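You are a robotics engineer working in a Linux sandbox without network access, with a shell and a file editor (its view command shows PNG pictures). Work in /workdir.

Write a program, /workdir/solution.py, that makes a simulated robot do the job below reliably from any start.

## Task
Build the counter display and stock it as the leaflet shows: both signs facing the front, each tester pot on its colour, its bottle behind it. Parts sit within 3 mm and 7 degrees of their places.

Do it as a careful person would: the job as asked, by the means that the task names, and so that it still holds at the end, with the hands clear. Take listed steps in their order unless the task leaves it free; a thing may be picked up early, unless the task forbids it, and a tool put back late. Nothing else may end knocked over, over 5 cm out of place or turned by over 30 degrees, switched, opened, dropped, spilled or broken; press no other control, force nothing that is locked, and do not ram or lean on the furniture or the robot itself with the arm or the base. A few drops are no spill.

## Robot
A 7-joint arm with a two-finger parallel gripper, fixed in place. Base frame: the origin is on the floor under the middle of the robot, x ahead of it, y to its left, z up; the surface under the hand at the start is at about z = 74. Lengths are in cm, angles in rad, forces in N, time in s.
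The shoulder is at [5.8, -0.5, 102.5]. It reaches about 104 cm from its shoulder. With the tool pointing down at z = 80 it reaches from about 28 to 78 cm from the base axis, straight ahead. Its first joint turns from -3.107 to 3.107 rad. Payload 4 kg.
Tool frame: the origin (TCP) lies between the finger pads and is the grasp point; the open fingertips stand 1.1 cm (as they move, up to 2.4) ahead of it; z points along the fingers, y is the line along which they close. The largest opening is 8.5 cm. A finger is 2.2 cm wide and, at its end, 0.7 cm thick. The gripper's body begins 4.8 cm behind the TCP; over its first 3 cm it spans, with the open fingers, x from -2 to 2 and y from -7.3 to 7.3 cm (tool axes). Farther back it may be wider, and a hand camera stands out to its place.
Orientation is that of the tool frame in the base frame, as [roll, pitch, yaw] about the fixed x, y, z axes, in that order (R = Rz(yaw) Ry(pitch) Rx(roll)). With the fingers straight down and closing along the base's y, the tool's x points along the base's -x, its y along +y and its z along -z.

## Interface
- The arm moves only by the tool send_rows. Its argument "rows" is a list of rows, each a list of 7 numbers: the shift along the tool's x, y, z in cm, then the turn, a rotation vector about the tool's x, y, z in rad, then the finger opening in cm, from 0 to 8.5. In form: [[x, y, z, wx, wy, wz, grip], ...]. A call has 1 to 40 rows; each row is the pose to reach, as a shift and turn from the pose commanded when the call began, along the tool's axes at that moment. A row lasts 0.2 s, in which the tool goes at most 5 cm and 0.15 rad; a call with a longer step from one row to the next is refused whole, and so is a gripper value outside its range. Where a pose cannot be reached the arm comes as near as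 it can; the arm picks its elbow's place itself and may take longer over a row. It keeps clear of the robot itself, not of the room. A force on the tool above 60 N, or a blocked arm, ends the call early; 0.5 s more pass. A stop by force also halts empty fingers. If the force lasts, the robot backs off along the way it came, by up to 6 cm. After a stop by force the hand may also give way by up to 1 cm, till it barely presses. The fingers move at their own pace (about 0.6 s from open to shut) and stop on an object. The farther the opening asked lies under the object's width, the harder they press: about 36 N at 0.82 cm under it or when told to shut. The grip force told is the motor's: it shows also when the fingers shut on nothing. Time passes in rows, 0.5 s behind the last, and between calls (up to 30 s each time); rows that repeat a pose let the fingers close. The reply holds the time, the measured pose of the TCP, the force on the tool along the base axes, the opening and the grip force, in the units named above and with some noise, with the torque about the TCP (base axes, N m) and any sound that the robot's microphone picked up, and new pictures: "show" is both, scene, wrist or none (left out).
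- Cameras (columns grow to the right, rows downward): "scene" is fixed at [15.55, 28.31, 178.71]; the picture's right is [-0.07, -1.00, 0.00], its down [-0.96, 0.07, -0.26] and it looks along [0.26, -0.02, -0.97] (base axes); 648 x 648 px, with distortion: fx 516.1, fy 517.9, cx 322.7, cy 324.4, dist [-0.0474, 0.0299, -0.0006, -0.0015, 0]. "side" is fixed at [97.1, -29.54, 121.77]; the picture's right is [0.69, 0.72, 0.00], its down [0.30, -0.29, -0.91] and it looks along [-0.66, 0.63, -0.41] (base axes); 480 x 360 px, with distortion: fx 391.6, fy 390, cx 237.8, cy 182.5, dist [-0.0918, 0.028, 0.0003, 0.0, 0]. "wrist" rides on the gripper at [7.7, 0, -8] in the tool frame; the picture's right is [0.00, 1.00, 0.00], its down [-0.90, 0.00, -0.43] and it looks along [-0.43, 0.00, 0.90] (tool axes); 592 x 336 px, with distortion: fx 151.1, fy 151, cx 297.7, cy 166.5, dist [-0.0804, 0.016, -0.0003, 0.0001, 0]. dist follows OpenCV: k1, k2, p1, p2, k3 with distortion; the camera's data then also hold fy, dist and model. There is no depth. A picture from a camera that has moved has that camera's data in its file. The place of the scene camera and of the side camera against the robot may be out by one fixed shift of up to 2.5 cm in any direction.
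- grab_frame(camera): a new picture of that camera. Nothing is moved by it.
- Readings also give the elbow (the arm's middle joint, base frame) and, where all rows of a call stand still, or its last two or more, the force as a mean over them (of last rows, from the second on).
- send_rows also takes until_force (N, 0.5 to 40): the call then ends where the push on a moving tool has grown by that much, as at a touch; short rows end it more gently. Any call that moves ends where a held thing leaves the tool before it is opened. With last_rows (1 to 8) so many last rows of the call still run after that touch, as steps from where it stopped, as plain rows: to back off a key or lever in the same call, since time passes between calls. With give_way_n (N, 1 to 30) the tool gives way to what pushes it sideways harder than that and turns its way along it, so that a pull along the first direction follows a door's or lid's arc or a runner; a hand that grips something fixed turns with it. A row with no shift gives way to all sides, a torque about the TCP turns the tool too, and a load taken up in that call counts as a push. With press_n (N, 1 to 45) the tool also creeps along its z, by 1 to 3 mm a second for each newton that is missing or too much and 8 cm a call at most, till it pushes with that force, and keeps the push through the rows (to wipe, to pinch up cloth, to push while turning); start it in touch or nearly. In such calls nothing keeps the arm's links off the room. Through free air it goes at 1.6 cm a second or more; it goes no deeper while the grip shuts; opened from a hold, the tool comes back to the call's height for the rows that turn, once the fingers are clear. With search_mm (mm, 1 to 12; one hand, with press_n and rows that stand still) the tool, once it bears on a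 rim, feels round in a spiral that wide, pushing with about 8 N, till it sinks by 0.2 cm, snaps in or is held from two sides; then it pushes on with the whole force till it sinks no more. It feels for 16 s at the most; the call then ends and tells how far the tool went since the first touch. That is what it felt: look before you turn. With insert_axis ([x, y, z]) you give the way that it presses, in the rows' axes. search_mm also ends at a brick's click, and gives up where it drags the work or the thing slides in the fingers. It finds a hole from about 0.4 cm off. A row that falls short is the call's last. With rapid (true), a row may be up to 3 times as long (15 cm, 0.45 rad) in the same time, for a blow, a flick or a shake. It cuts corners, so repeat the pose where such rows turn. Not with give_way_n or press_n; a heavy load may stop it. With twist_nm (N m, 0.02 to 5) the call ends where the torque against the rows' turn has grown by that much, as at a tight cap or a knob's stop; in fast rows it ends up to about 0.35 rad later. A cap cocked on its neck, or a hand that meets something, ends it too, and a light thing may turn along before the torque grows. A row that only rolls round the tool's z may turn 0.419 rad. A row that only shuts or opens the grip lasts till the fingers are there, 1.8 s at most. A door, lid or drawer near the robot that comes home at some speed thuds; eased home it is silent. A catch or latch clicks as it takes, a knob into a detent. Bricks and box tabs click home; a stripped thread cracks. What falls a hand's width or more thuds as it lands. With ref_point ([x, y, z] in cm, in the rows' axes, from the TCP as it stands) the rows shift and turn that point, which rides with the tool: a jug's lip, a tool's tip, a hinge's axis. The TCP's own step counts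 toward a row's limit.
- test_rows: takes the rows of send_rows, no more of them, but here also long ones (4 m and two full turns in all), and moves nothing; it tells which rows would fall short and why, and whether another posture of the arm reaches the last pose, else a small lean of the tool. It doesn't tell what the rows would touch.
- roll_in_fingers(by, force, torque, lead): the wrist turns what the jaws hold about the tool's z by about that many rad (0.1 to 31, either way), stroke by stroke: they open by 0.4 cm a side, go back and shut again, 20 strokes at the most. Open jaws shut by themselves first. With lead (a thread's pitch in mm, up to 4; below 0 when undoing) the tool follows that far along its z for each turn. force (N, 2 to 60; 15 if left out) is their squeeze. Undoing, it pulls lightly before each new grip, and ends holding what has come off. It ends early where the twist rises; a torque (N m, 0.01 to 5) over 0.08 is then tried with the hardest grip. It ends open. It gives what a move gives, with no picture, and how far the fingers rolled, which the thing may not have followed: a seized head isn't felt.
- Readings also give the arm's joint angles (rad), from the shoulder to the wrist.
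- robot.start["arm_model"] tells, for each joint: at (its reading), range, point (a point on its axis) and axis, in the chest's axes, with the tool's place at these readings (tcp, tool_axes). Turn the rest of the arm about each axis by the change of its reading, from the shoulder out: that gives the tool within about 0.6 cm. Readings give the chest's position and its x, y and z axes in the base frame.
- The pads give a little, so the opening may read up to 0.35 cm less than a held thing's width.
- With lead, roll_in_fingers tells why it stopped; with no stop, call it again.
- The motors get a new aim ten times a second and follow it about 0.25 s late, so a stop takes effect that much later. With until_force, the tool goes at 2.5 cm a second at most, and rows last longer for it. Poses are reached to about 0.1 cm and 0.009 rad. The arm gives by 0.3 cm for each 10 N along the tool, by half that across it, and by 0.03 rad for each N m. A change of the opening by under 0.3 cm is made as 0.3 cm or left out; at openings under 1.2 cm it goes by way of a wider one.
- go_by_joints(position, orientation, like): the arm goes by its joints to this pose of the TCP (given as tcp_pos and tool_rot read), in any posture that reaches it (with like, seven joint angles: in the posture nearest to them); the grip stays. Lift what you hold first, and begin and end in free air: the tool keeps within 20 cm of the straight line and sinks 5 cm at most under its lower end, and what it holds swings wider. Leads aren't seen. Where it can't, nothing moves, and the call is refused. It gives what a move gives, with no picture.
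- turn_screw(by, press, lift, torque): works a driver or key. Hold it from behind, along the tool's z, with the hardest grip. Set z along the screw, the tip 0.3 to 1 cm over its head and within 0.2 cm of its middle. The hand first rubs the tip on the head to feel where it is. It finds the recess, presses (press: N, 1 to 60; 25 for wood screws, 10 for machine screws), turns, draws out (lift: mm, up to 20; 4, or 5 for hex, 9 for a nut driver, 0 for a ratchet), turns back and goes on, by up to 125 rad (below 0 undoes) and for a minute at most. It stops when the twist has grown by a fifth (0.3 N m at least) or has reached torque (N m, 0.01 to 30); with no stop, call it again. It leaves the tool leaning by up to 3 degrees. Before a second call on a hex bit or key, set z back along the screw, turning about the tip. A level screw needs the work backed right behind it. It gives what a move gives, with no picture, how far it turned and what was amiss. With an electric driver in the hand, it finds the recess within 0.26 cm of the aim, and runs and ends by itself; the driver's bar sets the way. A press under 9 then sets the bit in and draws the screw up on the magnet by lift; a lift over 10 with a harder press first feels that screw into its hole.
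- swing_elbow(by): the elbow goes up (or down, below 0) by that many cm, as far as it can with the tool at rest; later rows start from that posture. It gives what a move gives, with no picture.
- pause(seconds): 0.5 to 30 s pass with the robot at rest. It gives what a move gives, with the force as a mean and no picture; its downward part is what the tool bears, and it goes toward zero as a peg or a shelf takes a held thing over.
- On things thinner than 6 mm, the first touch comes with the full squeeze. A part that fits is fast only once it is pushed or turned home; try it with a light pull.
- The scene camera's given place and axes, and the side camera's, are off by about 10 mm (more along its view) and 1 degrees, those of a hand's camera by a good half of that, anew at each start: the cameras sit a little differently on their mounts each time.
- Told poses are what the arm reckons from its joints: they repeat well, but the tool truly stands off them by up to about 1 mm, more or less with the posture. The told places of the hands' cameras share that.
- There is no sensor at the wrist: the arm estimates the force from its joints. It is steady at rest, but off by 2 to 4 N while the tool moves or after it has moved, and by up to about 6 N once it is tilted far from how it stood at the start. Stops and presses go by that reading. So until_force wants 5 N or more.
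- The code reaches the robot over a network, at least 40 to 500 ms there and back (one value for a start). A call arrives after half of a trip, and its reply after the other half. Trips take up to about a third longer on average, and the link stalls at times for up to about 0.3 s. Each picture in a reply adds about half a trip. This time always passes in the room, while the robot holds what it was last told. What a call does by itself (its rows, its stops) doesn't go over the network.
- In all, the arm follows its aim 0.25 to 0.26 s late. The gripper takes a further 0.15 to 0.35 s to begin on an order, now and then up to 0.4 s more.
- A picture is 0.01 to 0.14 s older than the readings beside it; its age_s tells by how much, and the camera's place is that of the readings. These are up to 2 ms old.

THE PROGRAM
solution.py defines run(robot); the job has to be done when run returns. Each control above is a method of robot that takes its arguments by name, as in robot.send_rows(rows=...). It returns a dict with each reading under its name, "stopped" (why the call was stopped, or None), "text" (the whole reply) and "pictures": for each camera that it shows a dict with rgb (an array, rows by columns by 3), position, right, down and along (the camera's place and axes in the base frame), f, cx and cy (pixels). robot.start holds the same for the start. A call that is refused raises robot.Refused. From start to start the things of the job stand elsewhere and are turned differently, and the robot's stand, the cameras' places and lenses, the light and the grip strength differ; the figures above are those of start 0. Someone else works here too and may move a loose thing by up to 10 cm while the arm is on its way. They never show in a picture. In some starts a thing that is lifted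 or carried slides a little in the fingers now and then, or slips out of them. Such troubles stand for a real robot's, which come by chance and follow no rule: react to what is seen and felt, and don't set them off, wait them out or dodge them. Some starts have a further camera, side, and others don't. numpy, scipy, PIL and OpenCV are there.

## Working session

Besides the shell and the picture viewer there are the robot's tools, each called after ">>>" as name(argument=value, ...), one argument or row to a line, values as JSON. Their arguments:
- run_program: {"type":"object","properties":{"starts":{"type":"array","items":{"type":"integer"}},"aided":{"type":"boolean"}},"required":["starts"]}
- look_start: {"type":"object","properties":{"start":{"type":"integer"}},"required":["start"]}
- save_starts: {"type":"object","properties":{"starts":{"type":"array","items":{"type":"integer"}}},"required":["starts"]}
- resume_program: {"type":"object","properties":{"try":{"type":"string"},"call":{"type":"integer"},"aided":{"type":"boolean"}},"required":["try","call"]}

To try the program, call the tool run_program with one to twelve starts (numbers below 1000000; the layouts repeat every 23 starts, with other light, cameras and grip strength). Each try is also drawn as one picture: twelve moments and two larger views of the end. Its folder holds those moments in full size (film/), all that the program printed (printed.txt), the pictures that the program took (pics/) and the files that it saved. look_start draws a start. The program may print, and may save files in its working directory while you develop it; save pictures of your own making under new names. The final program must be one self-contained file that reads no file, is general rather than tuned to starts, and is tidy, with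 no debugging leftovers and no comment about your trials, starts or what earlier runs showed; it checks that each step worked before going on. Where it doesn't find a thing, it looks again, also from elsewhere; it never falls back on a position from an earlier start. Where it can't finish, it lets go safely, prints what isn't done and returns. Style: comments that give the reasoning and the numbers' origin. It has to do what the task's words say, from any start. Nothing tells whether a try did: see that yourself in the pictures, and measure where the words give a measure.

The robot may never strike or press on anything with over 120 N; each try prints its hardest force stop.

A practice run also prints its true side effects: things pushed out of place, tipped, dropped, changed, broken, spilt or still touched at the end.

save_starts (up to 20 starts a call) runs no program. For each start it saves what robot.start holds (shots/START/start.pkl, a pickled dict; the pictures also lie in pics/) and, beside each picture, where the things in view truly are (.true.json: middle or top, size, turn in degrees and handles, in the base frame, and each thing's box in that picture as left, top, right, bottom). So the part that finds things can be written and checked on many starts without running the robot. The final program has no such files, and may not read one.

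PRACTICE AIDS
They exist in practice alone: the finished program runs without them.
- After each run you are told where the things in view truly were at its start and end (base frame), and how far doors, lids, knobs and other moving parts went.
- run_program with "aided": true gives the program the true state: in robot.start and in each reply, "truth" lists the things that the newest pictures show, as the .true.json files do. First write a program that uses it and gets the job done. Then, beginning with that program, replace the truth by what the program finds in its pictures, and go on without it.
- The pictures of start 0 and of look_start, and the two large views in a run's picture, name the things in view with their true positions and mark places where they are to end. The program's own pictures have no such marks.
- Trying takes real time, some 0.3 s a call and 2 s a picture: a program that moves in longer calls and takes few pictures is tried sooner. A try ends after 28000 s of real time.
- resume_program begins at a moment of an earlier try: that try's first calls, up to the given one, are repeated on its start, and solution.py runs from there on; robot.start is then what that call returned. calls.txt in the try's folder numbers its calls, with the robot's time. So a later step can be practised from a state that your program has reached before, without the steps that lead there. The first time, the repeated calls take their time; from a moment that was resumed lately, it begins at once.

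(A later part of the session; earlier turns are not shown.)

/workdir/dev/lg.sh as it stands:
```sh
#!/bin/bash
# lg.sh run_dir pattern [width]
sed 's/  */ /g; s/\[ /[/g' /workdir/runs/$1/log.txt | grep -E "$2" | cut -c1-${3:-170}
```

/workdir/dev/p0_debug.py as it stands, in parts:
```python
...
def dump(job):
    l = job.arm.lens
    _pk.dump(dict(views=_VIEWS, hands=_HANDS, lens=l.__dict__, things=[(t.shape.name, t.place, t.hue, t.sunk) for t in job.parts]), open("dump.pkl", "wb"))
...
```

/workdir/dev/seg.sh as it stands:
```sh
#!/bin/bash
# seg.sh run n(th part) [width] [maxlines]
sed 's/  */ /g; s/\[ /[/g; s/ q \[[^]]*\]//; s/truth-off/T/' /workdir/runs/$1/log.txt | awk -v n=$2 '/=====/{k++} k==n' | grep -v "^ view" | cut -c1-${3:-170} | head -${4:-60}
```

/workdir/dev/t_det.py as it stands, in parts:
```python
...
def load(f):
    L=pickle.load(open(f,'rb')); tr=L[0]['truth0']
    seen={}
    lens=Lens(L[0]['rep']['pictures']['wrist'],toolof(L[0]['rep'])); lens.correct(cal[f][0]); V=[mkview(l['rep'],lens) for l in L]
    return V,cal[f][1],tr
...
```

```bash
cd /workdir/dev; cat p1_geom.py
```

```text
import collections
import functools
import itertools

import cv2
import numpy as np
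from scipy.ndimage import gaussian_filter1d, maximum_filter
from scipy.optimize import least_squares, linear_sum_assignment
from scipy.spatial.transform import Rotation

inv, norm = np.linalg.inv, np.linalg.norm
UP = np.array([0.0, 0.0, 1.0])


# ---------------------------------------------------------------- poses (4 x 4, cm)

def pose(at=(0, 0, 0), yaw=0.0, pitch=0.0, roll=0.0):
    T = np.eye(4)
    T[:3, :3] = Rotation.from_euler("xyz", [roll, pitch, yaw]).as_matrix()
    T[:3, 3] = at
    return T


def twist(v):
    """The pose for a shift v[:3] and a rotation vector v[3:6]."""
    T = pose(v[:3])
    T[:3, :3] = Rotation.from_rotvec(v[3:6]).as_matrix()
    return T


def untwist(T):
    return np.r_[T[:3, 3], Rotation.from_matrix(T[:3, :3]).as_rotvec()]


def apply(T, points):
    return np.asarray(points) @ T[:3, :3].T + T[:3, 3]


def raised(T, dz):
    return pose((0, 0, dz)) @ T


def yaw_of(T):
    return np.arctan2(T[1, 0], T[0, 0])


def tilt_of(T):
    return np.arccos(np.clip(T[2, 2], -1, 1))


def wrap(angle):
    return (angle + np.pi) % (2 * np.pi) - np.pi


def unit(v):
    return v / np.maximum(norm(v, axis=-1, keepdims=True), 1e-9)


# ---------------------------------------------------------------- shapes

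class Solid:
    """A box, or a cylinder about z, given by its middle and its size."""

    def __init__(self, middle, size, is_round=False):
        self.middle, self.half, self.is_round = np.array(middle, float), np.array(size) / 2, is_round

    def distance(self, points):
        """Signed distance of the points from the surface."""
        d = np.abs(points - self.middle)
        if self.is_round:
            d = np.stack([np.hypot(d[..., 0], d[..., 1]), d[..., 2]], -1) - self.half[1:]
        else:
            d = d - self.half
        return norm(np.maximum(d, 0), axis=-1) + np.minimum(d.max(-1), 0)

    def blocks(self, eye, points, grow=0.0, upto=1.0):
        """Which rays from the eye meet the solid within `upto` times the way to the points."""
        start, ray, half = eye - self.middle, points - eye + 1e-9, self.half + grow
        a, b = (-half - start) / ray, (half - start) / ray
        enter, leave = np.minimum(a, b).max(-1), np.maximum(a, b).min(-1)
        if self.is_round:
            rr = (ray[..., :2] ** 2).sum(-1)
            nearest = -(ray[..., :2] @ start[:2]) / rr
            chord = nearest ** 2 - (start[:2] @ start[:2] - half[0] ** 2) / rr
            root = np.where(chord > 0, np.sqrt(np.abs(chord)), -1.0)
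            enter, leave = np.maximum(enter, nearest - root), np.minimum(leave, nearest + root)
        return (0 < enter) & (enter < leave) & (enter < upto)

    def skin(self):
        """Points all over the surface, at most about a centimetre apart."""
        grid = np.stack(np.meshgrid(*(np.linspace(-1, 1, 2 + int(2 * h)) for h in self.half)), -1).reshape(-1, 3)
        grid = grid[np.abs(grid).max(1) > 0.999]
        if self.is_round:
            grid[:, :2] = unit(grid[:, :2]) * np.abs(grid[:, :2]).max(1, keepdims=True)
        return grid * self.half + self.middle

    def wires(self, eye):
        """Points and tangents of all lines that may form the outline seen from the eye."""
        points, tangents = [], []
        if self.is_round:
            toward = eye - self.middle
            graze = np.arccos(min(1.0, self.half[0] / max(np.hypot(*toward[:2]), 1e-6)))
            for s in (-1, 1):
                ring = around(28)
                points.append(ring * self.half[0] + s * self.half[2] * UP)
                tangents.append(np.cross(UP, ring))
                a = np.arctan2(toward[1], toward[0]) + s * graze
                line = spread(2 * self.half[2])[:, None] * UP
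                points.append(line + self.half[0] * np.array([np.cos(a), np.sin(a), 0]))
                tangents.append(np.tile(UP, (len(line), 1)))
        else:
            for k, s, t in itertools.product(range(3), (-1, 1), (-1, 1)):
                line = spread(2 * self.half[k])[:, None] * np.eye(3)[k]
                points.append(line + np.roll([0, s, t], k) * self.half)
                tangents.append(np.tile(np.eye(3)[k], (len(line), 1)))
        return np.vstack(points) + self.middle, np.vstack(tangents)


def spread(length):
    """Places along a line; they keep off its corners, which the lens's blur rounds."""
    n = int(np.clip(length / 0.3, 2, 28))
    return np.linspace(-1, 1, n) * max(length / 2 - 0.2, length / 8)


def around(n):
    a = np.arange(n) * 2 * np.pi / n
    return np.stack([np.cos(a), np.sin(a), 0 * a], 1)


def rectangle(middle, width, height, sign, across=(0, 1, 0)):
    """Points on a rectangle, and at each the way from its brighter to its darker side."""
    x, y = np.array([1.0, 0, 0]), np.array(across, float)
    points, ways = [], []
    for s, (a, la, b, lb) in itertools.product((-1, 1), ((x, width, y, height), (y, height, x, width))):
        line = spread(la)[:, None] * a + s * b * lb / 2 + middle
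        points.append(line)
        ways.append(np.tile(sign * s * b, (len(line), 1)))
    return np.vstack(points), np.vstack(ways)


def circle(middle, diameter, sign):
    return around(20) * diameter / 2 + middle, sign * around(20)


class Shape:
    """A part's model. Its origin is the middle of its underside, its front is -y, the fingers close along y.

    `rims` are lines of known contrast on the face whose normal is `face`; `holes` are cut out of the
    top; `tinted` are the solids that show a tester's colour; `seam` is the height of a lid's lower edge.
    """

    def __init__(self, name, solids, rims=(), face=UP, holes=(), tinted=None, seam=None):
        self.name, self.solids, self.face, self.holes, self.seam = name, solids, np.array(face, float), holes, seam
        self.rims = [np.vstack([r[k] for r in rims] + [np.zeros((0, 3))]) for k in (0, 1)]
        self.tinted, self.is_round = tinted or solids, solids[0].is_round
        self.height = max(s.middle[2] + s.half[2] for s in solids)
        self.half = np.r_[np.max([s.half[:2] for s in solids], axis=0), self.height / 2]

    def skin(self):
        points = np.vstack([s.skin() for s in self.solids])
        return points[self.distance(points) > -0.05]

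    def blocks(self, eye, points, grow=0.0, upto=1.0):
        return np.any([s.blocks(eye, points, grow, upto) for s in self.solids], axis=0)

    def distance(self, points):
        return np.min([s.distance(points) for s in self.solids], axis=0)

    def edges(self, eye):
        """The edges seen from the eye: points, tangents, ways outward, and which are darker outward."""
        points, ways = self.rims
        facing = unit(eye - points) @ self.face > 0.25  # seen flatter, neighbouring rims run together
        lines = [(points[facing], np.cross(self.face, ways[facing]), ways[facing], True)]
        if self.seam:
            ring = around(28)
            points = ring * self.half[0] + self.seam * UP
            facing = (unit(eye - points) * ring).sum(1) > 0.25
            lines.append((points[facing], np.cross(UP, ring[facing]), np.tile(UP, (facing.sum(), 1)), False))
        if not self.holes:  # a wooden board's lower edges drown in its shadow
            p, t = (np.vstack(a) for a in zip(*(s.wires(eye) for s in self.solids)))
            out = unit(np.cross(t, p - eye))
            plus, minus = (self.blocks(eye, p + s * 0.02 * out, upto=9) for s in (1, -1))
            out[plus] *= -1
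            lines.append((p[plus != minus], t[plus != minus], out[plus != minus], False))
        points, tangents, ways = (np.vstack([line[k] for line in lines]) for k in range(3))
        return points, tangents, ways, np.concatenate([np.full(len(line[0]), line[3]) for line in lines])


# The kit's sizes, measured in close views of the hand camera. Each hole is about 0.06 cm wider
# than what goes into it.
PITCH, SLOT_X = 4.8, 12.8  # from well to well; from the middle to a side's slot
BASE_SLOT_Y, BASE_WELL_Y, BASE_GROOVE_Y = 4.3, -2.6, -6.3
STEP_WELL_Y, STEP_GROOVE_Y = -0.9, 1.8
STEP_TOP = 1.8 + 4.5 + 1.4  # over the table, when the step lies on the sides' shoulders


def board(name, size, slot_y, well_y, well, groove_y, groove):
    top = size[2]
    holes = [Solid((s * SLOT_X, slot_y, top), (0.86, 3.66, 1)) for s in (-1, 1)]
    holes.append(Solid((0, groove_y, top), (*groove, 1)))
    holes += [Solid((i * PITCH, well_y, top), (well, well, 1), True) for i in range(-2, 3)]
    rims = [rectangle((0, 0, top), *size[:2], 1)]
    rims += [circle(h.middle, 2 * h.half[0], -1) if h.is_round else rectangle(h.middle, *2 * h.half[:2], -1)
             for h in holes]
    return Shape(name, [Solid((0, 0, top / 2), size)], rims, holes=holes)


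def sign_board(name, size, margin):
    """A white board with a dark print on its front."""
    print_rim = rectangle((0, -size[1] / 2, size[2] / 2), size[0] - 2 * margin, size[2] - 2 * margin, -1, UP)
    return Shape(name, [Solid((0, 0, size[2] / 2), size)], [print_rim], face=(0, -1, 0))


def drum(diameter, low, high):
    return Solid((0, 0, (low + high) / 2), (diameter, diameter, high - low), True)


BASE = board("base", (29, 15, 1.8), BASE_SLOT_Y, BASE_WELL_Y, 3.56, BASE_GROOVE_Y, (12.13, 0.48))
STEP = board("step", (28.6, 5.6, 1.4), 0, STEP_WELL_Y, 2.72, STEP_GROOVE_Y, (20.13, 0.56))
SIDE = Shape("side", [Solid((0, 0, 3.25), (0.8, 5.4, 4.5)), Solid((0, 0, 3.25), (0.8, 3.56, 6.5))])
HEADER = sign_board("header board", (20, 0.5, 12.6), 0.05)
SIGN = sign_board("front sign", (12, 0.4, 2.9), 0.12)
# The testers' ends are rounded, so their outlines look a little shorter than 3.2 and 7.2 cm.
POT = Shape("pot", [drum(3.38, 0.08, 3.17)], [circle((0, 0, 3.17), 3.36, 1)], tinted=[drum(3.38, 2.3, 3.17)], seam=2.1)
BOTTLE = Shape("bottle", [drum(2.6, 0.08, 5.1), drum(2.08, 5.1, 7.15)], [circle((0, 0, 7.15), 2.06, 1)])


def tip_ahead(opening):
    """How far the fingertips stand ahead of the TCP: 1.1 cm when open, 2.4 when shut, on a 5.75 cm link."""
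    return 1.1 + np.sqrt(5.75 ** 2 - (opening / 2 - 0.55) ** 2) - 4.4


@functools.lru_cache(None)
def hand_shape(opening):
    """The gripper in the tool frame, from its given sizes and its outline in the pictures."""
    tip, half = tip_ahead(opening), opening / 2
    solids = [Solid((0, 0, -8.5), (7.5, 7.5, 4), True), Solid((0, 0, -20), (8.4, 8.4, 20), True),
              Solid((-4.7, 0, -8.5), (2.2, 3.4, 4)), Solid((8.4, 0, -9.7), (3.8, 3.4, 3.6)),
              Solid((6.3, 0, -15), (4.6, 9.4, 3.4))]
    # Each finger hangs on two links, which swing out as it opens; small boxes follow them in y and z.
    swing = 0.7 - np.arcsin((half - 0.55) / 5.75) - 0.12
    knuckle = (3.06 + 3.17 * np.cos(swing), -9 + 3.17 * np.sin(swing))
    links = (((half + 0.8, tip - 5.1), (1.3, -8.4), 3.9), ((half + 2.5, tip - 5.7), knuckle, 2.7),
             ((half + 1.2, tip - 4.0), (half + 2.5, tip - 5.7), 1.6), (knuckle, (3.1, -9), 2.7))
    for s in (-1, 1):
        solids += [Solid((0, s * (half + 0.35), tip - 1.9), (2.2, 0.7, 3.8)),
                   Solid((0, s * (half + 1.0), tip - 2.4), (1.5, 0.7, 3.6))]
        for start, end, width in links:
            solids += [Solid((0, s * y, z), (width, 1.2, 1.2)) for y, z in np.linspace(start, end, 4, False)]
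    return Shape("hand", solids)


class Thing:
    """A part in the room: its shape, its pose while that is known and, for a tester, its hue.

    `sunk` is how much of its foot is hidden in a holder or a hole; `host` is what it has been put into;
    `last` is where it was before it got lost; `home` is the pose that it was first taken from.
    """

    def __init__(self, shape, place=None, hue=None, sunk=0.0):
        self.shape, self.place, self.hue, self.sunk = shape, place, hue, sunk
        self.host = self.last = self.home = None

    @property
    def middle(self):
        return apply(self.place, self.shape.half[2] * UP)

    def distance(self, points):
        return self.shape.distance(apply(inv(self.place), points))
```

```bash
cd /workdir/dev; cat p2_vision.py; cat t_bench.py; cat t_run.py
```

```text
# ---------------------------------------------------------------- seeing

class Lens:
    """A camera's told data and the corrections to them: mount (6), focal length, centre (2), bloom."""

    def __init__(self, picture, carrier):
        told = np.eye(4)
        told[:3] = np.stack([picture[k] for k in ("right", "down", "along", "position")], 1)
        self.told = inv(carrier) @ twist(untwist(told))
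        self.focal = np.array([picture["f"], picture.get("fy", picture["f"])])
        self.centre = np.array([picture["cx"], picture["cy"]])
        self.dist = picture.get("dist", np.zeros(5))
        self.white = np.ones(3)
        self.correct(np.zeros(10))

    def correct(self, fix):
        self.fix, self.mount = fix, self.told @ twist(fix)

    def project(self, points):
        """Pixels of points in the camera's frame; what is behind or far aside lands off the picture."""
        depth = np.maximum(points[..., 2], 1e-3)
        x, y = np.clip(points[..., 0] / depth, -3, 3), np.clip(points[..., 1] / depth, -3, 3)
        k1, k2, p1, p2, k3 = self.dist
        rr = x * x + y * y
        gain = 1 + rr * (k1 + rr * (k2 + rr * k3))
        bent = np.stack([x * gain + 2 * p1 * x * y + p2 * (rr + 2 * x * x),
                         y * gain + p1 * (rr + 2 * y * y) + 2 * p2 * x * y], -1)
        return bent * self.focal * (1 + self.fix[6]) + self.centre + self.fix[7:9]


class View:
    """A picture with the pose of what carries its camera, and what stood in front of it."""

    def __init__(self, picture, lens, carrier, screens):
        self.rgb, self.lens, self.carrier, self.screens = picture["rgb"].astype(np.float32), lens, carrier, screens

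    @property
    def camera(self):
        return self.carrier @ self.lens.mount

    def project(self, points):
        return self.lens.project(apply(inv(self.camera), points))

    def sample(self, pixels):
        """Colours at a 2-d array of pixels, less the colour cast."""
        pixels = np.clip(pixels, -9, 9999).astype(np.float32)
        return cv2.remap(self.rgb, pixels[..., 0], pixels[..., 1], cv2.INTER_CUBIC,
                         borderMode=cv2.BORDER_REPLICATE) / self.lens.white

    def sees(self, points, others=()):
        """Which points lie in the picture with neither the robot nor another thing in front."""
        pixels = self.project(points)
        free = ((pixels > 5) & (pixels < np.array(self.rgb.shape[1::-1]) - 6)).all(-1)
        for things, grow, upto in ((self.screens, 0.2, 1.0), (others, 0.06, 0.985)):
            for thing in things:
                back = inv(thing.place)
                free &= ~thing.shape.blocks(apply(back, self.camera[:3, 3]), apply(back, points), grow, upto)
        return free


class Match:
    """A shape's edges paired with the edges found within `reach` pixels of them in one view."""

    def __init__(self, view, thing, place, reach, others=()):
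        points, tangents, ways, signed = thing.shape.edges(apply(inv(place), view.camera[:3, 3]))
        seen = view.sees(apply(place, points), others) & (points[:, 2] > thing.sunk - 0.01)
        for other in others:  # the rim of a filled hole is no clear edge
            seen &= other.distance(apply(place, points)) > 0.25
        self.view, self.points, self.expected = view, points[seen], int(seen.sum())
        self.found = self.normals = np.zeros((0, 2))
        self.fall = np.zeros(0)
        if not self.expected:
            return
        at, along, out = (view.project(apply(place, self.points + 0.02 * d))
                          for d in (0, tangents[seen], ways[seen]))
        along = unit(along - at)
        normals = along[:, ::-1] * [1, -1]
        normals *= np.sign(((out - at) * normals).sum(1))[:, None]
        steps = np.arange(-reach - 1.5, reach + 1.51, 0.25)
        lines = at[:, None] + steps[:, None] * normals[:, None]
        profile = np.mean([view.sample(lines + k * along[:, None]) for k in (-0.8, 0, 0.8)], axis=0)
        slope = gaussian_filter1d(profile, 2, axis=1, order=1) * 4  # grey levels a pixel
        strength = norm(slope, axis=2)
        peak = (strength == maximum_filter(strength, (1, 3))) & (np.abs(steps) <= reach)
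        peak &= ~(signed[seen, None] & (slope[..., 0] > 0))
        # Grain reaches about 4 levels a pixel. Among clear edges the nearest wins.
        merit = (peak & (strength > 6)) * np.minimum(strength, 25) * np.exp(-(steps / reach) ** 2)
        i = np.flatnonzero(merit.max(1) > 0)
        j = merit[i].argmax(1)
        a, b, c = (strength[i, j + k] for k in (-1, 0, 1))
        offset = steps[j] + 0.125 * (a - c) / np.minimum(a - 2 * b + c, -1e-6)
        self.points, self.normals = self.points[i], normals[i]
        self.found = at[i] + offset[:, None] * self.normals
        self.fall = -slope[i, j].sum(1) / b / np.sqrt(3)  # 1 where it gets darker outward

    def misses(self, place):
        """Pixels from each found edge to the model's. Bright faces bloom a little over dark ones."""
        gap = ((self.view.project(apply(place, self.points)) - self.found) * self.normals).sum(1)
        return gap + self.view.lens.fix[9] * self.fall


class Fit:
    """A shape's pose fitted to the edges in some views.

    `slack` is the doubt in the guess, in cm along and rad about the axes of `frame`, which is the shape's
    own unless given. `support` is the share of the edges due to be seen that were found in place.
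    """

    def __init__(self, thing, guess, views, slack, reaches=(5, 3, 2, 1.5), others=(), frame=None):
        frame = guess if frame is None else frame
        slack, v, within = np.array(slack, float), np.zeros(6), inv(frame) @ guess
        for reach in reaches:
            matches = [Match(view, thing, frame @ twist(v) @ within, reach, others) for view in views]
            for scale in (reach / 2, reach / 4, reach / 5):
                places = [frame @ twist(v + d) @ within for d in np.vstack([np.zeros(6), 1e-4 * np.eye(6)])]
                miss, *moved = (np.concatenate([m.misses(place) for m in matches]) for place in places)
                slopes = (np.array(moved) - miss) / 1e-4
                # Neighbouring points share their errors, so each counts as good to one pixel only.
                weighed = slopes / (1 + (miss / scale) ** 2)
                v = v - np.linalg.solve(weighed @ slopes.T + np.diag(slack ** -2), weighed @ miss + v / slack ** 2)
        self.place, self.expected = frame @ twist(v) @ within, sum(m.expected for m in matches)
        miss = np.concatenate([m.misses(self.place) for m in matches])
        self.support = (1 / (1 + (miss / 0.8) ** 4)).sum() / max(self.expected, 25 * len(views))


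def calibrate(lens, sightings):
    """Corrects the lens so that all views agree on the level base; gives the base's pose.

    A sighting is a view with the base's pose as that view alone shows it. Views with the hand turned
    and leaning tell the mount's errors from the base's place.
    """
    slack = np.array([1, 1, 1.5, 0.015, 0.015, 0.015, 0.003, 1, 1, 0.3, 9, 9, 3, 0.3])
    matches = [Match(view, Thing(BASE), seen, 2) for view, seen in sightings]
    guess = pose(sightings[0][1][:3, 3], yaw_of(sightings[0][1]))
    x = np.r_[lens.fix, np.zeros(4)]

    def settle(x):
        lens.correct(x[:10].copy())
        return guess @ pose(x[10:13], x[13])

    def misses(x, scale):
        base = settle(x)
        miss = np.concatenate([m.misses(base) for m in matches])
        return np.r_[np.sign(miss) * scale * np.sqrt(np.log1p((miss / scale) ** 2)), x / slack]

    for scale in (3, 0.5):
        x = least_squares(misses, x, args=(scale,), x_scale=slack, max_nfev=15).x
        matches = [Match(view, Thing(BASE), settle(x), 1.5) for view, _ in sightings]
    return settle(x)


def hue_of(rgb):
    """The colour less its grey, as a complex number: its angle is the hue, its size the saturation."""
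    r, g, b = rgb[..., 0], rgb[..., 1], rgb[..., 2]
    return (r - (g + b) / 2 + 0.866j * (g - b)) / (rgb.max(-1) + 30)


def likeness(thing, rgb):
    """A value that is higher on the thing's top than around it; 1 is a clear contrast."""
    if thing.hue is not None:
        turned = hue_of(rgb) * np.exp(-1j * thing.hue)
        return np.maximum(turned.real - 0.9 * np.abs(turned.imag), 0) / 0.04
    if thing.shape.holes:
        return (2.5 * rgb[..., 0] - 1.5 * rgb[..., 2]) / 25  # wood: bright, and more red than blue
    return rgb.min(-1) / 15  # white


def candidates(thing, rest, views, middle, radius, count):
    """The likeliest poses, best first, of a thing that rests as `rest`, but for a shift and a turn about z.

    The views are laid onto level cuts through the thing, where they agree on the cut only; its
    outline is then compared with every place and turn.
    """
    shape = thing.shape
    cell, blur = (0.3, 1.3) if shape.holes else (0.2, 0.9)
    skin = apply(rest, np.vstack([solid.skin() for solid in shape.tinted]))
    low, high = skin[:, 2].min(), skin[:, 2].max() - 0.01
    standing = abs(rest[2, 2]) > 0.5
    # A bottle's pale cap alone is too faint; a lying tester is widest at its axis.
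    shares = (0.5,) if shape.is_round and not standing else (1, 0.8, 0.6) if shape is BOTTLE else (1,)

    def outline(picture):
        return cv2.GaussianBlur(picture, (0, 0), blur) - cv2.GaussianBlur(picture, (0, 0), 3 * blur)

    def plane(extent, share):
        line = np.arange(-int(extent / cell), int(extent / cell) + 1) * cell
        return np.stack([*np.meshgrid(line, line), np.full((len(line),) * 2, low + share * (high - low))], -1)

    size = norm(skin[:, :2], axis=1).max()
    total, weight = 0, 0.5 * len(shares)
    for share, view in itertools.product(shares, views):
        ground = plane(radius + size, share) + [middle[0], middle[1], 0]
        free = cv2.resize(view.sees(ground[::4, ::4]).astype(np.float32), ground.shape[:2])
        total = total + free * np.tanh(outline(likeness(thing, view.sample(view.project(ground)))))
        weight = weight + free
    evidence = (total / weight).astype(np.float32)
    cut = apply(inv(rest), plane(size + 1.5, shares[len(shares) // 2]))
    inside = np.min([solid.distance(cut) for solid in shape.tinted], axis=0)
    for hole in shape.holes:
        inside = np.maximum(inside, -hole.distance(cut))
    stencil = outline(cv2.GaussianBlur((inside < 0).astype(np.float32), (0, 0), 0.5))
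    stencil /= np.abs(stencil).sum()
    span = 2 * np.pi if shape.holes or shape.is_round and not standing else 0 if shape.is_round else np.pi
    best, best_yaw = np.full(evidence.shape, -1, np.float32), np.zeros(evidence.shape)
    for yaw in np.arange(0, span + 1e-3, 2 * cell / size):  # from turn to turn the ends move by 2 cells
        turn = cv2.getRotationMatrix2D((len(stencil) // 2,) * 2, -np.degrees(yaw), 1)
        score = cv2.filter2D(evidence, -1, cv2.warpAffine(stencil, turn, stencil.shape), borderType=0)
        best_yaw[score > best] = yaw
        best = np.maximum(best, score)
    peaks = np.argwhere((best == maximum_filter(best, int(2 / cell))) & (best > 0.05))
    peaks = sorted(map(tuple, peaks), key=lambda k: -best[k])[:count]
    return [(pose((*ground[k][:2], 0), best_yaw[k]) @ rest, best[k]) for k in peaks]


def colour_at(points, views, others=()):
    """The median colour of these points over all views; black where none sees them."""
    colours = np.vstack([view.sample(view.project(points)[None])[0][view.sees(points, others)] for view in views])
    return np.median(colours, axis=0) if len(colours) else np.zeros(3)


def has_its_hue(thing, place, views, others):
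    """Whether a tester there would show its own colour. The five hues lie 0.9 rad or more apart."""
    skin = np.vstack([solid.skin() for solid in thing.shape.tinted])
    hue = hue_of(colour_at(apply(place, skin[skin[:, 2] > 0.7 * thing.shape.height]), views,
                           [*others, Thing(thing.shape, place)]))
    return abs(hue) > 0.04 and abs(wrap(np.angle(hue) - thing.hue)) < 0.45


def print_on(sign, view, others):
    """How teal the face is that the sign turns to the view: 0.1 or more between the letters, 0 if blank."""
    half = sign.shape.half
    face = [(x * half[0], 0, z * half[2]) for x in np.linspace(-0.9, 0.9, 19) for z in (1.1, 1.4, 1.7)]
    face = apply(sign.place, face)
    red, green, _ = view.sample(view.project(face)[None])[0][view.sees(face, others)].T
    return np.percentile((green - red) / (green + red + 10), 75) if len(red) else 0.0
import pickle,sys,time,types
src=''.join(open('/workdir/dev/'+f).read() for f in ('p1_geom.py','p2_vision.py','p3_arm.py','p4_bench.py','p5_job.py'))
exec(src)
np.set_printoptions(precision=3,suppress=True,linewidth=200)
LOG=[];TRUTH=[]
VERBOSE=False
def note(*a):
    LOG.append(a)
    if VERBOSE: print(*[round(float(v),3) if isinstance(v,(float,np.floating)) else v for v in a])
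def off_truth(thing,place=None):
    place=thing.place if place is None else place
    c=place[:3,3]+place[:3,2]*thing.shape.height/2
    T=[t for t in TRUTH if thing.shape.name in t['name']]
    return round(float(min(norm(c-t['centre']) for t in T)),2) if T else -1
SH={'display base':BASE,'display step':STEP,'display side':SIDE,'header board':HEADER,'front sign':SIGN,'tester pot':POT,'tester bottle':BOTTLE}
def truepose(t):
    return pose(np.array(t['centre'])-[0,0,t['size'][2]/2],np.radians(t['yaw']))
def load_run(name):
    D=pickle.load(open(f'/workdir/runs/{name}/dump.pkl','rb'))
    lens=Lens.__new__(Lens); lens.__dict__.update(D['lens'])
    V=[]
    for d in D['views']:
        v=View(d,lens,d['tool'],[Thing(hand_shape(round(d['width'],1)),d['tool'])]); v.truth=d['truth']; v.width=d['width']; V.append(v)
    return V,D
def truth_of(V):
    T={}
    for v in V:
        for t in v.truth or []: T[(t['name'],*np.round(np.array(t['centre'])/1.5))]=t
    return list(T.values())
HUES=np.radians([-9,42,105,-173,-92])
def make_job(run,V,idx):
    start=int(run.split('start')[1])
    st=pickle.load(open(f'/workdir/shots/{start if start<40 else start%23}/start.pkl','rb'))
    job=Job(types.SimpleNamespace(start=st)); job.arm.lens=V[0].lens
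    TRUTH[:]=truth_of([V[i] for i in idx])
    base=[t for t in TRUTH if 'base' in t['name']][0]
    job.base.place=truepose(base); job.table=73.95
    for h,p,b in zip(HUES,job.pots,job.bottles): p.hue=b.hue=h
    return job
from t_common import *
def load_run(name):
    D=pickle.load(open(f'/workdir/runs/{name}/dump.pkl','rb'))
    lens=Lens.__new__(Lens); lens.__dict__.update(D['lens'])
    V=[]
    for d in D['views']:
        v=View(d,lens,d['tool'],[Thing(hand_shape(round(d['width'],1)),d['tool'])]); v.truth=d['truth']; v.width=d['width']; V.append(v)
    return V,D
SH={'display base':BASE,'display step':STEP,'display side':SIDE,'header board':HEADER,'front sign':SIGN,'tester pot':POT,'tester bottle':BOTTLE}
def truepose(t):
    shape=SH[t['name']]
    return pose(np.array(t['centre'])-[0,0,t['size'][2]/2],np.radians(t['yaw']))
def show(name,idx,n=3,f=1.05,crop=None):
    V,D=load_run(name); ims=[]
    for i in idx:
        im=V[i].rgb[...,::-1].astype(np.uint8)
        if crop: im=im[crop[1]:crop[3],crop[0]:crop[2]]
        im=cv2.resize(im,None,fx=f,fy=f,interpolation=cv2.INTER_CUBIC); cv2.putText(im,str(i),(5,20),0,.7,(0,0,255),2); ims.append(im)
    tile(ims,n)
if __name__=='__main__':
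    a=sys.argv
    show(a[1],[int(x) for x in a[2].split(',')],int(a[3]) if len(a)>3 else 3,float(a[4]) if len(a)>4 else 1.05,[int(x) for x in a[5].split(',')] if len(a)>5 else None)
```

```bash
cd /workdir/dev; ./seg.sh 013_start5 15 200 60; for s in 1 5 11 12 13 15; do echo "--- $s"; ./lg.sh 013_start$s "TROUBLE|FELT|SEARCHED|RIGHT|SETTLE|STAGE|DRAW|HOST|INSPECT header" 150; done
```

```text
===== front sign
 go 1.296 1 2.5 1
 [662s] rows 31 [32.55 60.61 86.06] F [1.9 -0.1 -0.7] M [-0.04 0.24 0.23] w 0.0 ff 27.5 
fit front sign sup 0.919 82 d [0.082 -0.058 -0. 0.003 -0. -0.004] T [0. -0. 0.02] tilt 0
print 0.148
TROUBLE front sign no grasp suits it [32.55 60.61 86.06] T [0.51 -0.76 8.82] tilt 0
 [666s] rows 10 [32.53 60.61 94.1 ] F [1.3 1.4 -2.6] M [-0.1 0.26 0.25] w 0.0 ff 27.7 
 go 0.0 0 0.0 0
 [668s] rows 8 [31.6 61.61 88.13] F [1.3 0.6 -0.6] M [-0.06 0.26 0.04] w 0.0 ff 27.6 
 go 0.0 0 0.0 0
 [672s] rows 17 [26.52 59.22 86.79] F [4.3 -0.1 0.6] M [0.02 0.57 0.2 ] w 0.0 ff 27.2 
 go 0.0 0 0.0 0
 [676s] rows 13 [31.67 62.16 88.12] F [1.5 -0.1 -0.5] M [-0.02 0.18 -0.02] w 0.0 ff 27.4 
 go 0.0 0 0.0 0
 [681s] rows 21 [31.19 62.01 88.22] F [2.3 1.6 -1.7] M [-0.24 0.19 -0.04] w 0.0 ff 27.7 
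stock 0 []
spot front sign [(1.56, 0.94, 0, 244), (1.13, 0.72, 1, 420), (1.02, 0.55, 0, 165)] T [0.01 -0.02 0.01] tilt 0
 go 0.0 0 0.0 0
 [693s] rows 24 [32.32 61.01 86.77] F [0.5 1.9 -0.7] M [-0.27 0.12 -0.01] w 0.0 ff 28.0 
 [697s] rows 14 [32.64 60.58 86.09] F [2.3 1.5 -1.7] M [-0.23 0.35 0.38] w 0.0 ff 27.4 
fit front sign sup 0.916 82 d [-0.012 0.036 -0.004 0.008 0. -0.001] T [-0.02 -0.01 0.01] tilt 0
print 0.139
TROUBLE front sign no grasp suits it [32.64 60.58 86.09] T [0.61 -0.79 8.85] tilt 0
 [700s] rows 10 [32.65 60.59 94.09] F [3.6 2.4 -3.3] M [-0.2 0.65 0.23] w 0.0 ff 27.2 
 go 0.0 0 0.0 0
 [704s] rows 14 [52.22 37.78 92.83] F [2.5 0.9 0.1] M [-0.23 0.41 0.01] w 0.0 ff 27.7 
 go 0.0 0 0.0 0
 [708s] rows 15 [50.68 39.41 92.87] F [2. 1.1 -0.9] M [-0.12 0.26 -0.06] w 0.0 ff 27.3 
base? 0.893 250 T [0.04 -0.01 -0.08] tilt 0
INSPECT side 0.324 26 0.2 T [-0.04 -0.03 -0.03] tilt 0
INSPECT side 0.426 25 0.587 T [0.03 -0.05 -0.01] tilt 0
INSPECT step 0.79 196 0.127 T [0.01 -0.02 -0.05] tilt 0
INSPECT header board 0.853 120 0.07 T [0.03 0.05 -0.07] tilt 0
INSPECT bottle 0.841 147 0.803 T [0.11 -0. -0.09] tilt 0
INSPECT bottle 0.946 111 1.074 T [0.12 -0. -0.08] tilt 0
INSPECT bottle 0.915 94 0.746 T [0.03 -0. -0.1 ] tilt 0
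INSPECT bottle 0.878 106 1.103 T [0.07 0.04 -0.1 ] tilt 0
INSPECT bottle 0.824 145 0.219 T [0.02 -0.05 -0.13] tilt 0
INSPECT pot 0.782 113 0.973 T [-0. -0.03 -0.11] tilt 0
INSPECT pot 0.854 113 0.147 T [0.11 -0.08 -0.1 ] tilt 0
INSPECT pot 0.792 113 1.698 T [0.04 -0.01 -0.08] tilt 0
INSPECT pot 0.738 114 0.339 T [-0.06 0.03 -0.12] tilt 0
INSPECT pot 0.779 115 0.178 T [0.04 0. -0.1 ] tilt 0
 go 2.5 1 2.5 1
 [714s] rows 20 [36.15 25.53 100.02] F [2.7 0.8 0.9] M [-0.12 0.29 0.24] w 0.0 ff 27.5 
--- 1
FELT 0 0.001
FELT 0.03 1.021
SEARCHED 0.013 [0.054 0.182]
FELT 0.496 -0.01
INSPECT header board 0.771 120 6.074 truth-off [0.14 -0.25 -0.09] tilt 4
RIGHT
--- 5
FELT 0.425 0.031
TROUBLE front sign no grasp suits it [32.55 60.61 86.06] truth-off [0.51 -0.76 8.82] tilt 0
TROUBLE front sign no grasp suits it [32.64 60.58 86.09] truth-off [0.61 -0.79 8.85] tilt 0
INSPECT header board 0.853 120 0.07 truth-off [0.03 0.05 -0.07] tilt 0
--- 11
INSPECT header board 0.95 142 0.165 truth-off [0.03 -0.05 -0.03] tilt 0
--- 12
FELT 0 0.765
SEARCHED -0.115 [0.07 0.017]
FELT 0.036 0.741
SEARCHED -0.099 [-0.144 -0.055]
INSPECT header board 0.863 136 0.937 truth-off [0.13 0.07 -0.12] tilt 0
--- 13
INSPECT header board 0.894 142 4.299 truth-off [0.09 -0.07 -0.02] tilt 4
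RIGHT
--- 15
FELT 0.382 0.012
FELT 0 0.721
SEARCHED -0.091 [0.147 0.144]
INSPECT header board 0.842 100 5.216 truth-off [0.2 -0.09 -0.02] tilt 4
RIGHT
```

```bash
cd /workdir/dev; ls ../runs/013_start13 ../runs/013_start13/film; for s in 1 13 15; do echo "--- $s"; sed 's/  */ /g; s/\[ /[/g; s/ q \[[^]]*\]//; s/truth-off/T/' ../runs/013_start$s/log.txt | awk '/RIGHT/{k=1} k' | cut -c1-170; done; cat t_plan3.py
```

```text
../runs/013_start13:
calls.txt
dump.pkl
film
film.png
log.txt
pics
printed.txt
solution.py

../runs/013_start13/film:
00_0s.png
01_28s.png
02_84s.png
03_111s.png
04_142s.png
05_179s.png
06_242s.png
07_312s.png
08_397s.png
09_508s.png
10_637s.png
11_753s.png
--- 1
RIGHT
 go 0.0 0 2.5 1
 [775s] rows 26 [51.79 32.51 97.54] F [1.1 1.7 0.7] M [-0.2 0.19 -0.01] w 3.4 ff 0.1 
 view 89
fit base sup 0.904 37 d [-0.065 -0.078 0.004 -0. -0. -0.003] T [-0.02 0.07 -0.06] tilt 0
fit step sup 0.73 81 d [0.003 0.022 0.016 0. -0. -0.002] T [0.02 0.06 -0.01] tilt 0
 [778s] rows 12 until_force=8 [51.79 32.55 92.64] F [0.1 0.5 1.3] M [0.06 -0.01 -0.13] w 3.4 ff 0.1 
 [780s] rows 4 [51.79 32.55 92.65] F [0.2 0.5 1.3] M [0.06 0.01 -0.12] w 2.61 ff 0.2 
 [782s] rows 4 [51.79 32.55 92.65] F [0.1 0.5 1.4] M [0.05 0.01 -0.12] w 1.88 ff 0.0 
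 [784s] rows 4 [51.79 32.55 92.65] F [0.1 0.6 1.3] M [0.06 0.02 -0.13] w 1.19 ff 0.0 
 [786s] rows 4 [51.8 32.54 92.65] F [0.4 0.1 1.4] M [0.01 -0.01 -0.05] w 0.53 ff 28.5 
 [787s] rows 4 [51.78 32.56 92.65] F [0. 0.4 1.6] M [0.1 -0.01 -0.12] w 1.19 ff 0.0 
 [790s] rows 9 [51.82 32.62 97.63] F [0.9 -1. 0. ] M [0.14 0.11 -0.26] w 1.19 ff 0.0 
 view 90
 go 0.0 0 0.0 0
 [793s] rows 10 [36.02 26.56 99.98] F [2.3 2.2 -0.1] M [-0.02 0.3 -0.26] w 0.0 ff 25.0 
 view 91
--- 13
RIGHT
 go 0.0 0 2.5 1
 [734s] rows 26 [42.2 38.35 97.65] F [1.8 -0.8 0.4] M [0.06 0.56 0.27] w 3.4 ff 0.1 
 view 89
fit base sup 0.973 41 d [0.047 0.049 -0.002 0. 0. -0.001] T [0.04 -0.06 -0.04] tilt 0
fit step sup 0.753 80 d [-0.045 -0.024 0.007 0. -0. 0.002] T [0.04 -0.04 -0. ] tilt 0
 [737s] rows 13 until_force=8 [42.24 38.34 92.68] F [1.5 -1.2 0.3] M [0.38 0.39 0.15] w 3.4 ff 0.1 
 [739s] rows 4 [42.24 38.33 92.68] F [1.8 -2.7 -0.5] M [0.54 0.46 -0.02] w 2.6 ff 0.1 
 [741s] rows 4 [42.24 38.33 92.68] F [1.9 -2.8 -0.4] M [0.53 0.47 -0.01] w 1.88 ff 0.0 
 [743s] rows 4 [42.24 38.33 92.68] F [1.9 -2.8 -0.5] M [0.54 0.46 -0.02] w 1.2 ff 0.0 
 [744s] rows 4 [42.24 38.33 92.68] F [1.8 -2.7 -0.3] M [0.53 0.47 0.01] w 0.48 ff 35.9 
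 [747s] rows 4 [42.24 38.33 92.68] F [1.8 -2.8 -0.4] M [0.53 0.47 -0.01] w 1.2 ff 0.2 
 [749s] rows 9 [42.24 38.32 97.72] F [2.5 -0.3 -1. ] M [0.08 0.45 -0.17] w 1.2 ff 0.1 
 view 90
 go 0.0 0 0.0 0
 [753s] rows 10 [30.42 32.02 100.05] F [2.9 -1.1 -0.7] M [0.43 0.43 0.42] w 0.0 ff 30.3 
 view 91
--- 15
RIGHT
 go 0.0 0 2.5 1
 [803s] rows 26 [46.79 24.47 97.65] F [-1.6 0.6 1. ] M [-0.05 -0.19 -0.18] w 3.39 ff 0.1 
 view 89
fit base sup 0.994 38 d [0.089 0.008 -0.005 0. 0. -0.001] T [-0.05 -0.07 -0.01] tilt 0
fit step sup 0.644 82 d [-0.019 -0.03 0.008 0. -0. -0.001] T [-0.09 -0.01 0.04] tilt 0
 [807s] rows 12 until_force=8 [46.78 24.39 92.65] F [-0.7 0.5 1.5] M [0. 0. 0.03] w 3.39 ff 0.1 
 [809s] rows 4 [46.78 24.4 92.67] F [-0.7 0.2 1.4] M [0.03 -0.01 0.01] w 2.59 ff 0.0 
 [810s] rows 4 [46.79 24.4 92.67] F [-0.8 0.4 1.4] M [-0.01 -0.01 0.03] w 1.89 ff 0.0 
 [812s] rows 4 [46.79 24.4 92.67] F [-0.6 0.3 1.7] M [0.02 0.01 0.02] w 1.22 ff 0.1 
 [815s] rows 4 [46.78 24.4 92.67] F [-0.8 0.4 1.4] M [0.03 0.02 0.04] w 0.48 ff 24.9 
 [816s] rows 4 [46.78 24.4 92.67] F [-0.7 0.2 1.6] M [0.03 -0.01 0.02] w 1.22 ff 0.0 
 [819s] rows 9 [46.79 24.41 97.68] F [0. 0.8 0.9] M [-0.14 0.09 -0.31] w 1.22 ff 0.0 
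 view 90
 go 0.0 0 0.0 0
 [822s] rows 10 [37.34 24.47 100.07] F [-0.9 1.3 1.3] M [-0.27 -0.05 -0.13] w 0.0 ff 21.7 
 view 91
from t_plan import *
def sim3(job,rng,move_base):
    arm=job.arm; out=[]; rooms=[]; arm.reply=dict(arm.reply); rows=[0]
    def move(*goals,grip=None,**k):
        P=arm.path(arm.tool,goals,1.5); op=max(arm.width,grip or 0); rows[0]+=len(arm.path(arm.tool,goals,4,True))
        rooms.append((round(min(job.room(p,op) for p in P),1),job.held.shape.name[:3] if job.held else '-'))
        arm.tool=P[-1]; arm.reply['joint angles']=[0]*6+[arm.winding(arm.tool)]
        if grip is not None: arm.width=grip
    job.move=move; job.view=lambda:None
    job.draw_base=lambda L:(job.relocate(job.base,pose(-L*job.away)@job.base.place),out.append('DRAW%.1f'%L))
    job.header.place=job.header.place@pose(roll=rng.choice([-.06,0,.06])); job.sign.place=job.sign.place@pose(roll=rng.choice([-.17,0,.17]))
    for s in job.sides: s.place=s.place@pose(pitch=rng.choice([-.05,0,.05]))
    if move_base:
        for _ in range(200):
            a=rng.uniform(0,7); sh=np.array([np.cos(a),np.sin(a),0])*rng.uniform(3,10); new=pose(sh)@job.base.place@pose(yaw=rng.uniform(-.2,.2))
            P=apply(new,BASE.skin)
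            if min(t.distance(P).min() for t in job.parts)>2.5 and job.walls[0].distance(P).min()>-1: job.base.place=new; out.append('moved %.0f'%(sh@job.away)); break
    job.look_over(arm.bearing(job.base.middle))
    for thing,host,seat in job.steps:
        how=HANDLING[thing.shape]; name=thing.shape.name[:3]
        try:
            job.make_room()
            if thing.shape in(HEADER,SIGN):
                s=thing; job.look_at(s.middle+.2*s.shape.height*UP,yaw_of(s.place)-np.pi/2,.55,16)
            p=job.plan(thing,host.place@seat,host)
            if not p and job.draw_till(lambda:job.plan(thing,host.place@seat,host),(2,4,7,10)): p=job.plan(thing,host.place@seat,host)
            if not p: raise Trouble('NONE')
            if p.cost>3.5: out.append('%s%.1f'%(name,p.cost))
            thing.place=p.start; g=p.start@p.grasp; over=job.over(thing,g)
            job.go(backed(g,max(over+3,job.table+10.5-g[2,3])),how.opening)
            arm.tool=backed(g,2.5); arm.width=how.width; job.held=thing; job.in_hand=inv(p.grasp); thing.home=p.start
            job.go(job.holding_at(p.goal,how.depth+3.5))
            thing.place=p.goal; job.held=None; arm.tool=p.goal@p.grasp; arm.width=how.width+PLAY
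            arm.tool=arm.within_reach(backed(arm.tool,job.over(thing,arm.tool)+2))
        except Trouble as e:
            out.append(name+':'+str(e)); thing.place=host.place@seat; job.held=None; arm.tool=raised(arm.tool,15)
        thing.host=host
    front,middle=yaw_of(job.base.place)-np.pi/2,apply(job.base.place,(0,0,6))
    try:
        for turn in(-.6,.6): job.look_at(middle,front+turn,.35,22)
        job.look_over(arm.bearing(job.base.middle))
    except Trouble as e: out.append('inspect:'+str(e))
    return ' '.join(out)+' rooms '+' '.join('%s%.1f'%(n,r) for r,n in sorted(rooms)[:3])+' rows %d'%rows[0]
if __name__=='__main__':
    for n in map(int,sys.argv[3:]):
        t0=time.time(); print(n,sim3(setup(n),np.random.default_rng(n+100*int(sys.argv[1])),int(sys.argv[2])),'%.0fs'%(time.time()-t0),flush=True)
```

```bash
cd /workdir/dev; export OMP_NUM_THREADS=1; cat > t_hd.py <<'E'
import pickle,sys,numpy as np
for r in sys.argv[1:]:
    D=pickle.load(open(f'/workdir/runs/{r}/dump.pkl','rb')); last=None; print(r)
    for i,v in enumerate(D['views']):
        T={t['name']:t for t in v['truth'] or []}
        if 'header board' in T and 'display step' in T and T['header board']['centre'][2]>86:
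            h,s=T['header board'],T['display step']; a=np.radians(s['yaw']); d=np.array(h['centre'])-s['centre']
            o=(round(d[0]*np.cos(a)+d[1]*np.sin(a),1),round(-d[0]*np.sin(a)+d[1]*np.cos(a),1),h.get('tilt'))
            if o!=last: print('  ',i,round(v['clock']),o,round(d[2],2),h['centre'],h['yaw'],s['yaw'])
            last=o
E
python3 t_hd.py 013_start1 013_start13 013_start15 013_start11 013_start12 013_start5 | cut -c1-120; cat t_plan.py
```

```text
013_start1
   28 222 (np.float64(0.1), np.float64(1.9), 0) 10.5 [51.8, 32.6, 91.5] -146.0 -146.0
   29 224 (np.float64(0.0), np.float64(1.8), 0) 8.6 [51.8, 32.7, 89.6] -146.0 -146.0
   30 251 (np.float64(0.0), np.float64(2.2), 4) 6.0 [52.0, 32.2, 87.0] -146.0 -146.0
   35 292 (np.float64(0.1), np.float64(2.2), 4) 6.0 [52.0, 32.2, 87.0] -146.0 -146.0
   45 364 (np.float64(0.0), np.float64(2.2), 4) 6.0 [52.0, 32.3, 87.0] -146.0 -146.0
   90 790 (np.float64(0.0), np.float64(1.8), 0) 6.0 [51.8, 32.6, 87.0] -146.0 -146.0
013_start13
   28 216 (np.float64(0.1), np.float64(1.8), 0) 10.6 [42.1, 38.2, 91.6] -147.0 -147.0
   29 219 (np.float64(0.0), np.float64(1.9), 0) 8.6 [42.2, 38.2, 89.6] -147.0 -147.0
   30 231 (np.float64(-0.1), np.float64(1.9), 2) 6.0 [42.3, 38.2, 87.0] -147.0 -147.0
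   35 266 (np.float64(-0.0), np.float64(2.2), 4) 6.0 [42.4, 38.0, 87.0] -147.0 -147.0
013_start15
   28 234 (np.float64(-0.0), np.float64(1.7), 0) 10.1 [46.7, 24.6, 91.1] -126.0 -126.0
   30 249 (np.float64(0.0), np.float64(1.9), 1) 6.0 [46.8, 24.5, 87.0] -126.0 -126.0
   35 287 (np.float64(-0.0), np.float64(1.7), 0) 6.0 [46.7, 24.6, 87.0] -126.0 -126.0
   45 388 (np.float64(0.1), np.float64(2.1), 4) 6.0 [47.0, 24.2, 87.0] -126.0 -126.0
   90 819 (np.float64(0.0), np.float64(1.4), 4) 6.0 [46.4, 24.7, 87.0] -126.0 -126.0
013_start11
   28 219 (np.float64(-0.0), np.float64(1.8), 0) 10.5 [42.4, 37.4, 91.5] -129.0 -129.0
   29 222 (np.float64(-0.0), np.float64(1.9), 0) 8.7 [42.5, 37.3, 89.7] -129.0 -129.0
   30 234 (np.float64(-0.0), np.float64(1.8), 0) 6.0 [42.5, 37.4, 87.0] -129.0 -129.0
013_start12
   28 217 (np.float64(-0.0), np.float64(1.9), 0) 10.6 [55.9, 37.3, 91.6] -43.0 -44.0
   30 232 (np.float64(0.0), np.float64(1.8), 0) 6.0 [55.9, 37.2, 87.0] -44.0 -44.0
   40 319 (np.float64(-0.1), np.float64(1.8), 0) 6.0 [55.9, 37.3, 87.0] -44.0 -44.0
   50 395 (np.float64(-0.0), np.float64(1.9), 0) 6.0 [55.9, 37.3, 87.0] -44.0 -44.0
013_start5
   28 215 (np.float64(-0.0), np.float64(1.8), 0) 10.6 [45.9, 32.9, 91.6] 136.0 136.0
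   29 217 (np.float64(0.0), np.float64(1.7), 0) 8.6 [45.9, 33.0, 89.6] 136.0 136.0
   30 229 (np.float64(-0.0), np.float64(1.8), 0) 6.0 [45.9, 32.9, 87.0] 136.0 136.0
   50 390 (np.float64(-0.0), np.float64(1.9), 0) 6.0 [45.9, 32.9, 87.0] 136.0 136.0
from t_bench import *
import json,glob,warnings
def layout(n):
    T={}
    for s in (n,n+23):
        for f in sorted(glob.glob(f'/workdir/shots/{s}/pics/*.true.json')):
            d=json.load(open(f))
            for t in [v for v in d.values() if isinstance(v,list)][0]:
                if t['name'] in SH: T.setdefault((t['name'],*np.round(np.array(t['centre'])[:2]/.5)),t)
        break
    return list(T.values())
def setup(n):
    st=pickle.load(open(f'/workdir/shots/{n}/start.pkl','rb')); job=Job(types.SimpleNamespace(start=st)); T=layout(n)
    for shape in (BASE,STEP,HEADER,SIGN,SIDE,POT,BOTTLE):
        ts=[t for t in T if SH[t['name']] is shape]; th=[p for p in [job.base]+job.parts if p.shape is shape]
        if len(ts)!=len(th): print('layout',n,shape.name,len(ts))
        for t,p in zip(ts,th): p.place=truepose(t); p.sunk=LOOKS[shape].sunk if shape is not BASE else 0
    job.fence(); return job
def sim(job,shift=None):
    out=[]; job.draw_base=lambda L:(job.relocate(job.base,pose(-L*job.away)@job.base.place),out.append('DRAW%.1f'%L))
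    if shift is not None: job.base.place=pose(shift)@job.base.place
    for thing,host,seat in job.steps:
        if thing.place is None: continue
        job.make_room()
        p=job.plan(thing,host.place@seat,host)
        if not p:
            q=next(filter(None,(job.plan(thing,g) for g in job.stages(thing))),None)
            out.append(thing.shape.name[:3]+(':STAGE' if q else ':NONE')); thing.place=host.place@seat
        else:
            out.append('%s%.1f/%.1f'%(thing.shape.name[0],p.cost,angles_of(p.grasp)[1])); thing.place=p.goal
        thing.host=host; thing.home=thing.home if thing.home is not None else (p.start if p else None); thing.sunk=HANDLING[thing.shape].depth
    return ' '.join(out).replace('/0.0','').replace('/-0.0','')
if __name__=='__main__':
    for n in map(int,sys.argv[1:]):
        t0=time.time(); job=setup(n); print(n,sim(job),'%.0fs'%(time.time()-t0),flush=True)
```

```bash
cd /workdir; tail -14 runs/013_start13/calls.txt | cut -c1-150; cp solution.py dev/sol_013.py; python3 - <<'E'
import pickle
D=pickle.load(open('/workdir/runs/013_start13/dump.pkl','rb'))
for i in (89,90,91):
  for t in D['views'][i]['truth']:
    if t['name'] in('header board','display step','display base'): print(i,t)
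E
```

```text
191 713.9 s send_rows
192 715.8 s send_rows
193 718.0 s send_rows
194 722.1 s send_rows
195 725.9 s send_rows
196 733.8 s send_rows
197 737.2 s send_rows
198 739.1 s send_rows
199 741.0 s send_rows
200 742.6 s send_rows
201 744.5 s send_rows
202 746.8 s send_rows
203 749.2 s send_rows
204 753.1 s send_rows
89 {'name': 'display base', 'centre': [38.8, 43.3, 74.9], 'size': [29.0, 15.0, 1.8], 'yaw': -146.0, 'tilt': 0, 'foot_top_z': [74.0, 75.8]}
89 {'name': 'display step', 'centre': [41.2, 39.8, 81.0], 'size': [28.6, 5.6, 1.4], 'yaw': -147.0, 'tilt': 0, 'foot_top_z': [80.3, 81.7]}
89 {'name': 'header board', 'centre': [42.4, 38.0, 87.0], 'size': [20.0, 0.5, 12.6], 'yaw': -147.0, 'tilt': 4, 'foot_top_z': [80.7, 93.3]}
90 {'name': 'display base', 'centre': [38.8, 43.3, 74.9], 'size': [29.0, 15.0, 1.8], 'yaw': -146.0, 'tilt': 0, 'foot_top_z': [74.0, 75.8]}
90 {'name': 'display step', 'centre': [41.2, 39.8, 81.0], 'size': [28.6, 5.6, 1.4], 'yaw': -147.0, 'tilt': 0, 'foot_top_z': [80.3, 81.7]}
90 {'name': 'header board', 'centre': [42.4, 38.0, 87.0], 'size': [20.0, 0.5, 12.6], 'yaw': -147.0, 'tilt': 4, 'foot_top_z': [80.7, 93.3]}
91 {'name': 'display base', 'centre': [38.8, 43.3, 74.9], 'size': [29.0, 15.0, 1.8], 'yaw': -146.0, 'tilt': 0, 'foot_top_z': [74.0, 75.8]}
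91 {'name': 'display step', 'centre': [41.2, 39.8, 81.0], 'size': [28.6, 5.6, 1.4], 'yaw': -147.0, 'tilt': 0, 'foot_top_z': [80.3, 81.7]}
91 {'name': 'header board', 'centre': [42.4, 38.0, 87.0], 'size': [20.0, 0.5, 12.6], 'yaw': -147.0, 'tilt': 4, 'foot_top_z': [80.7, 93.3]}
```

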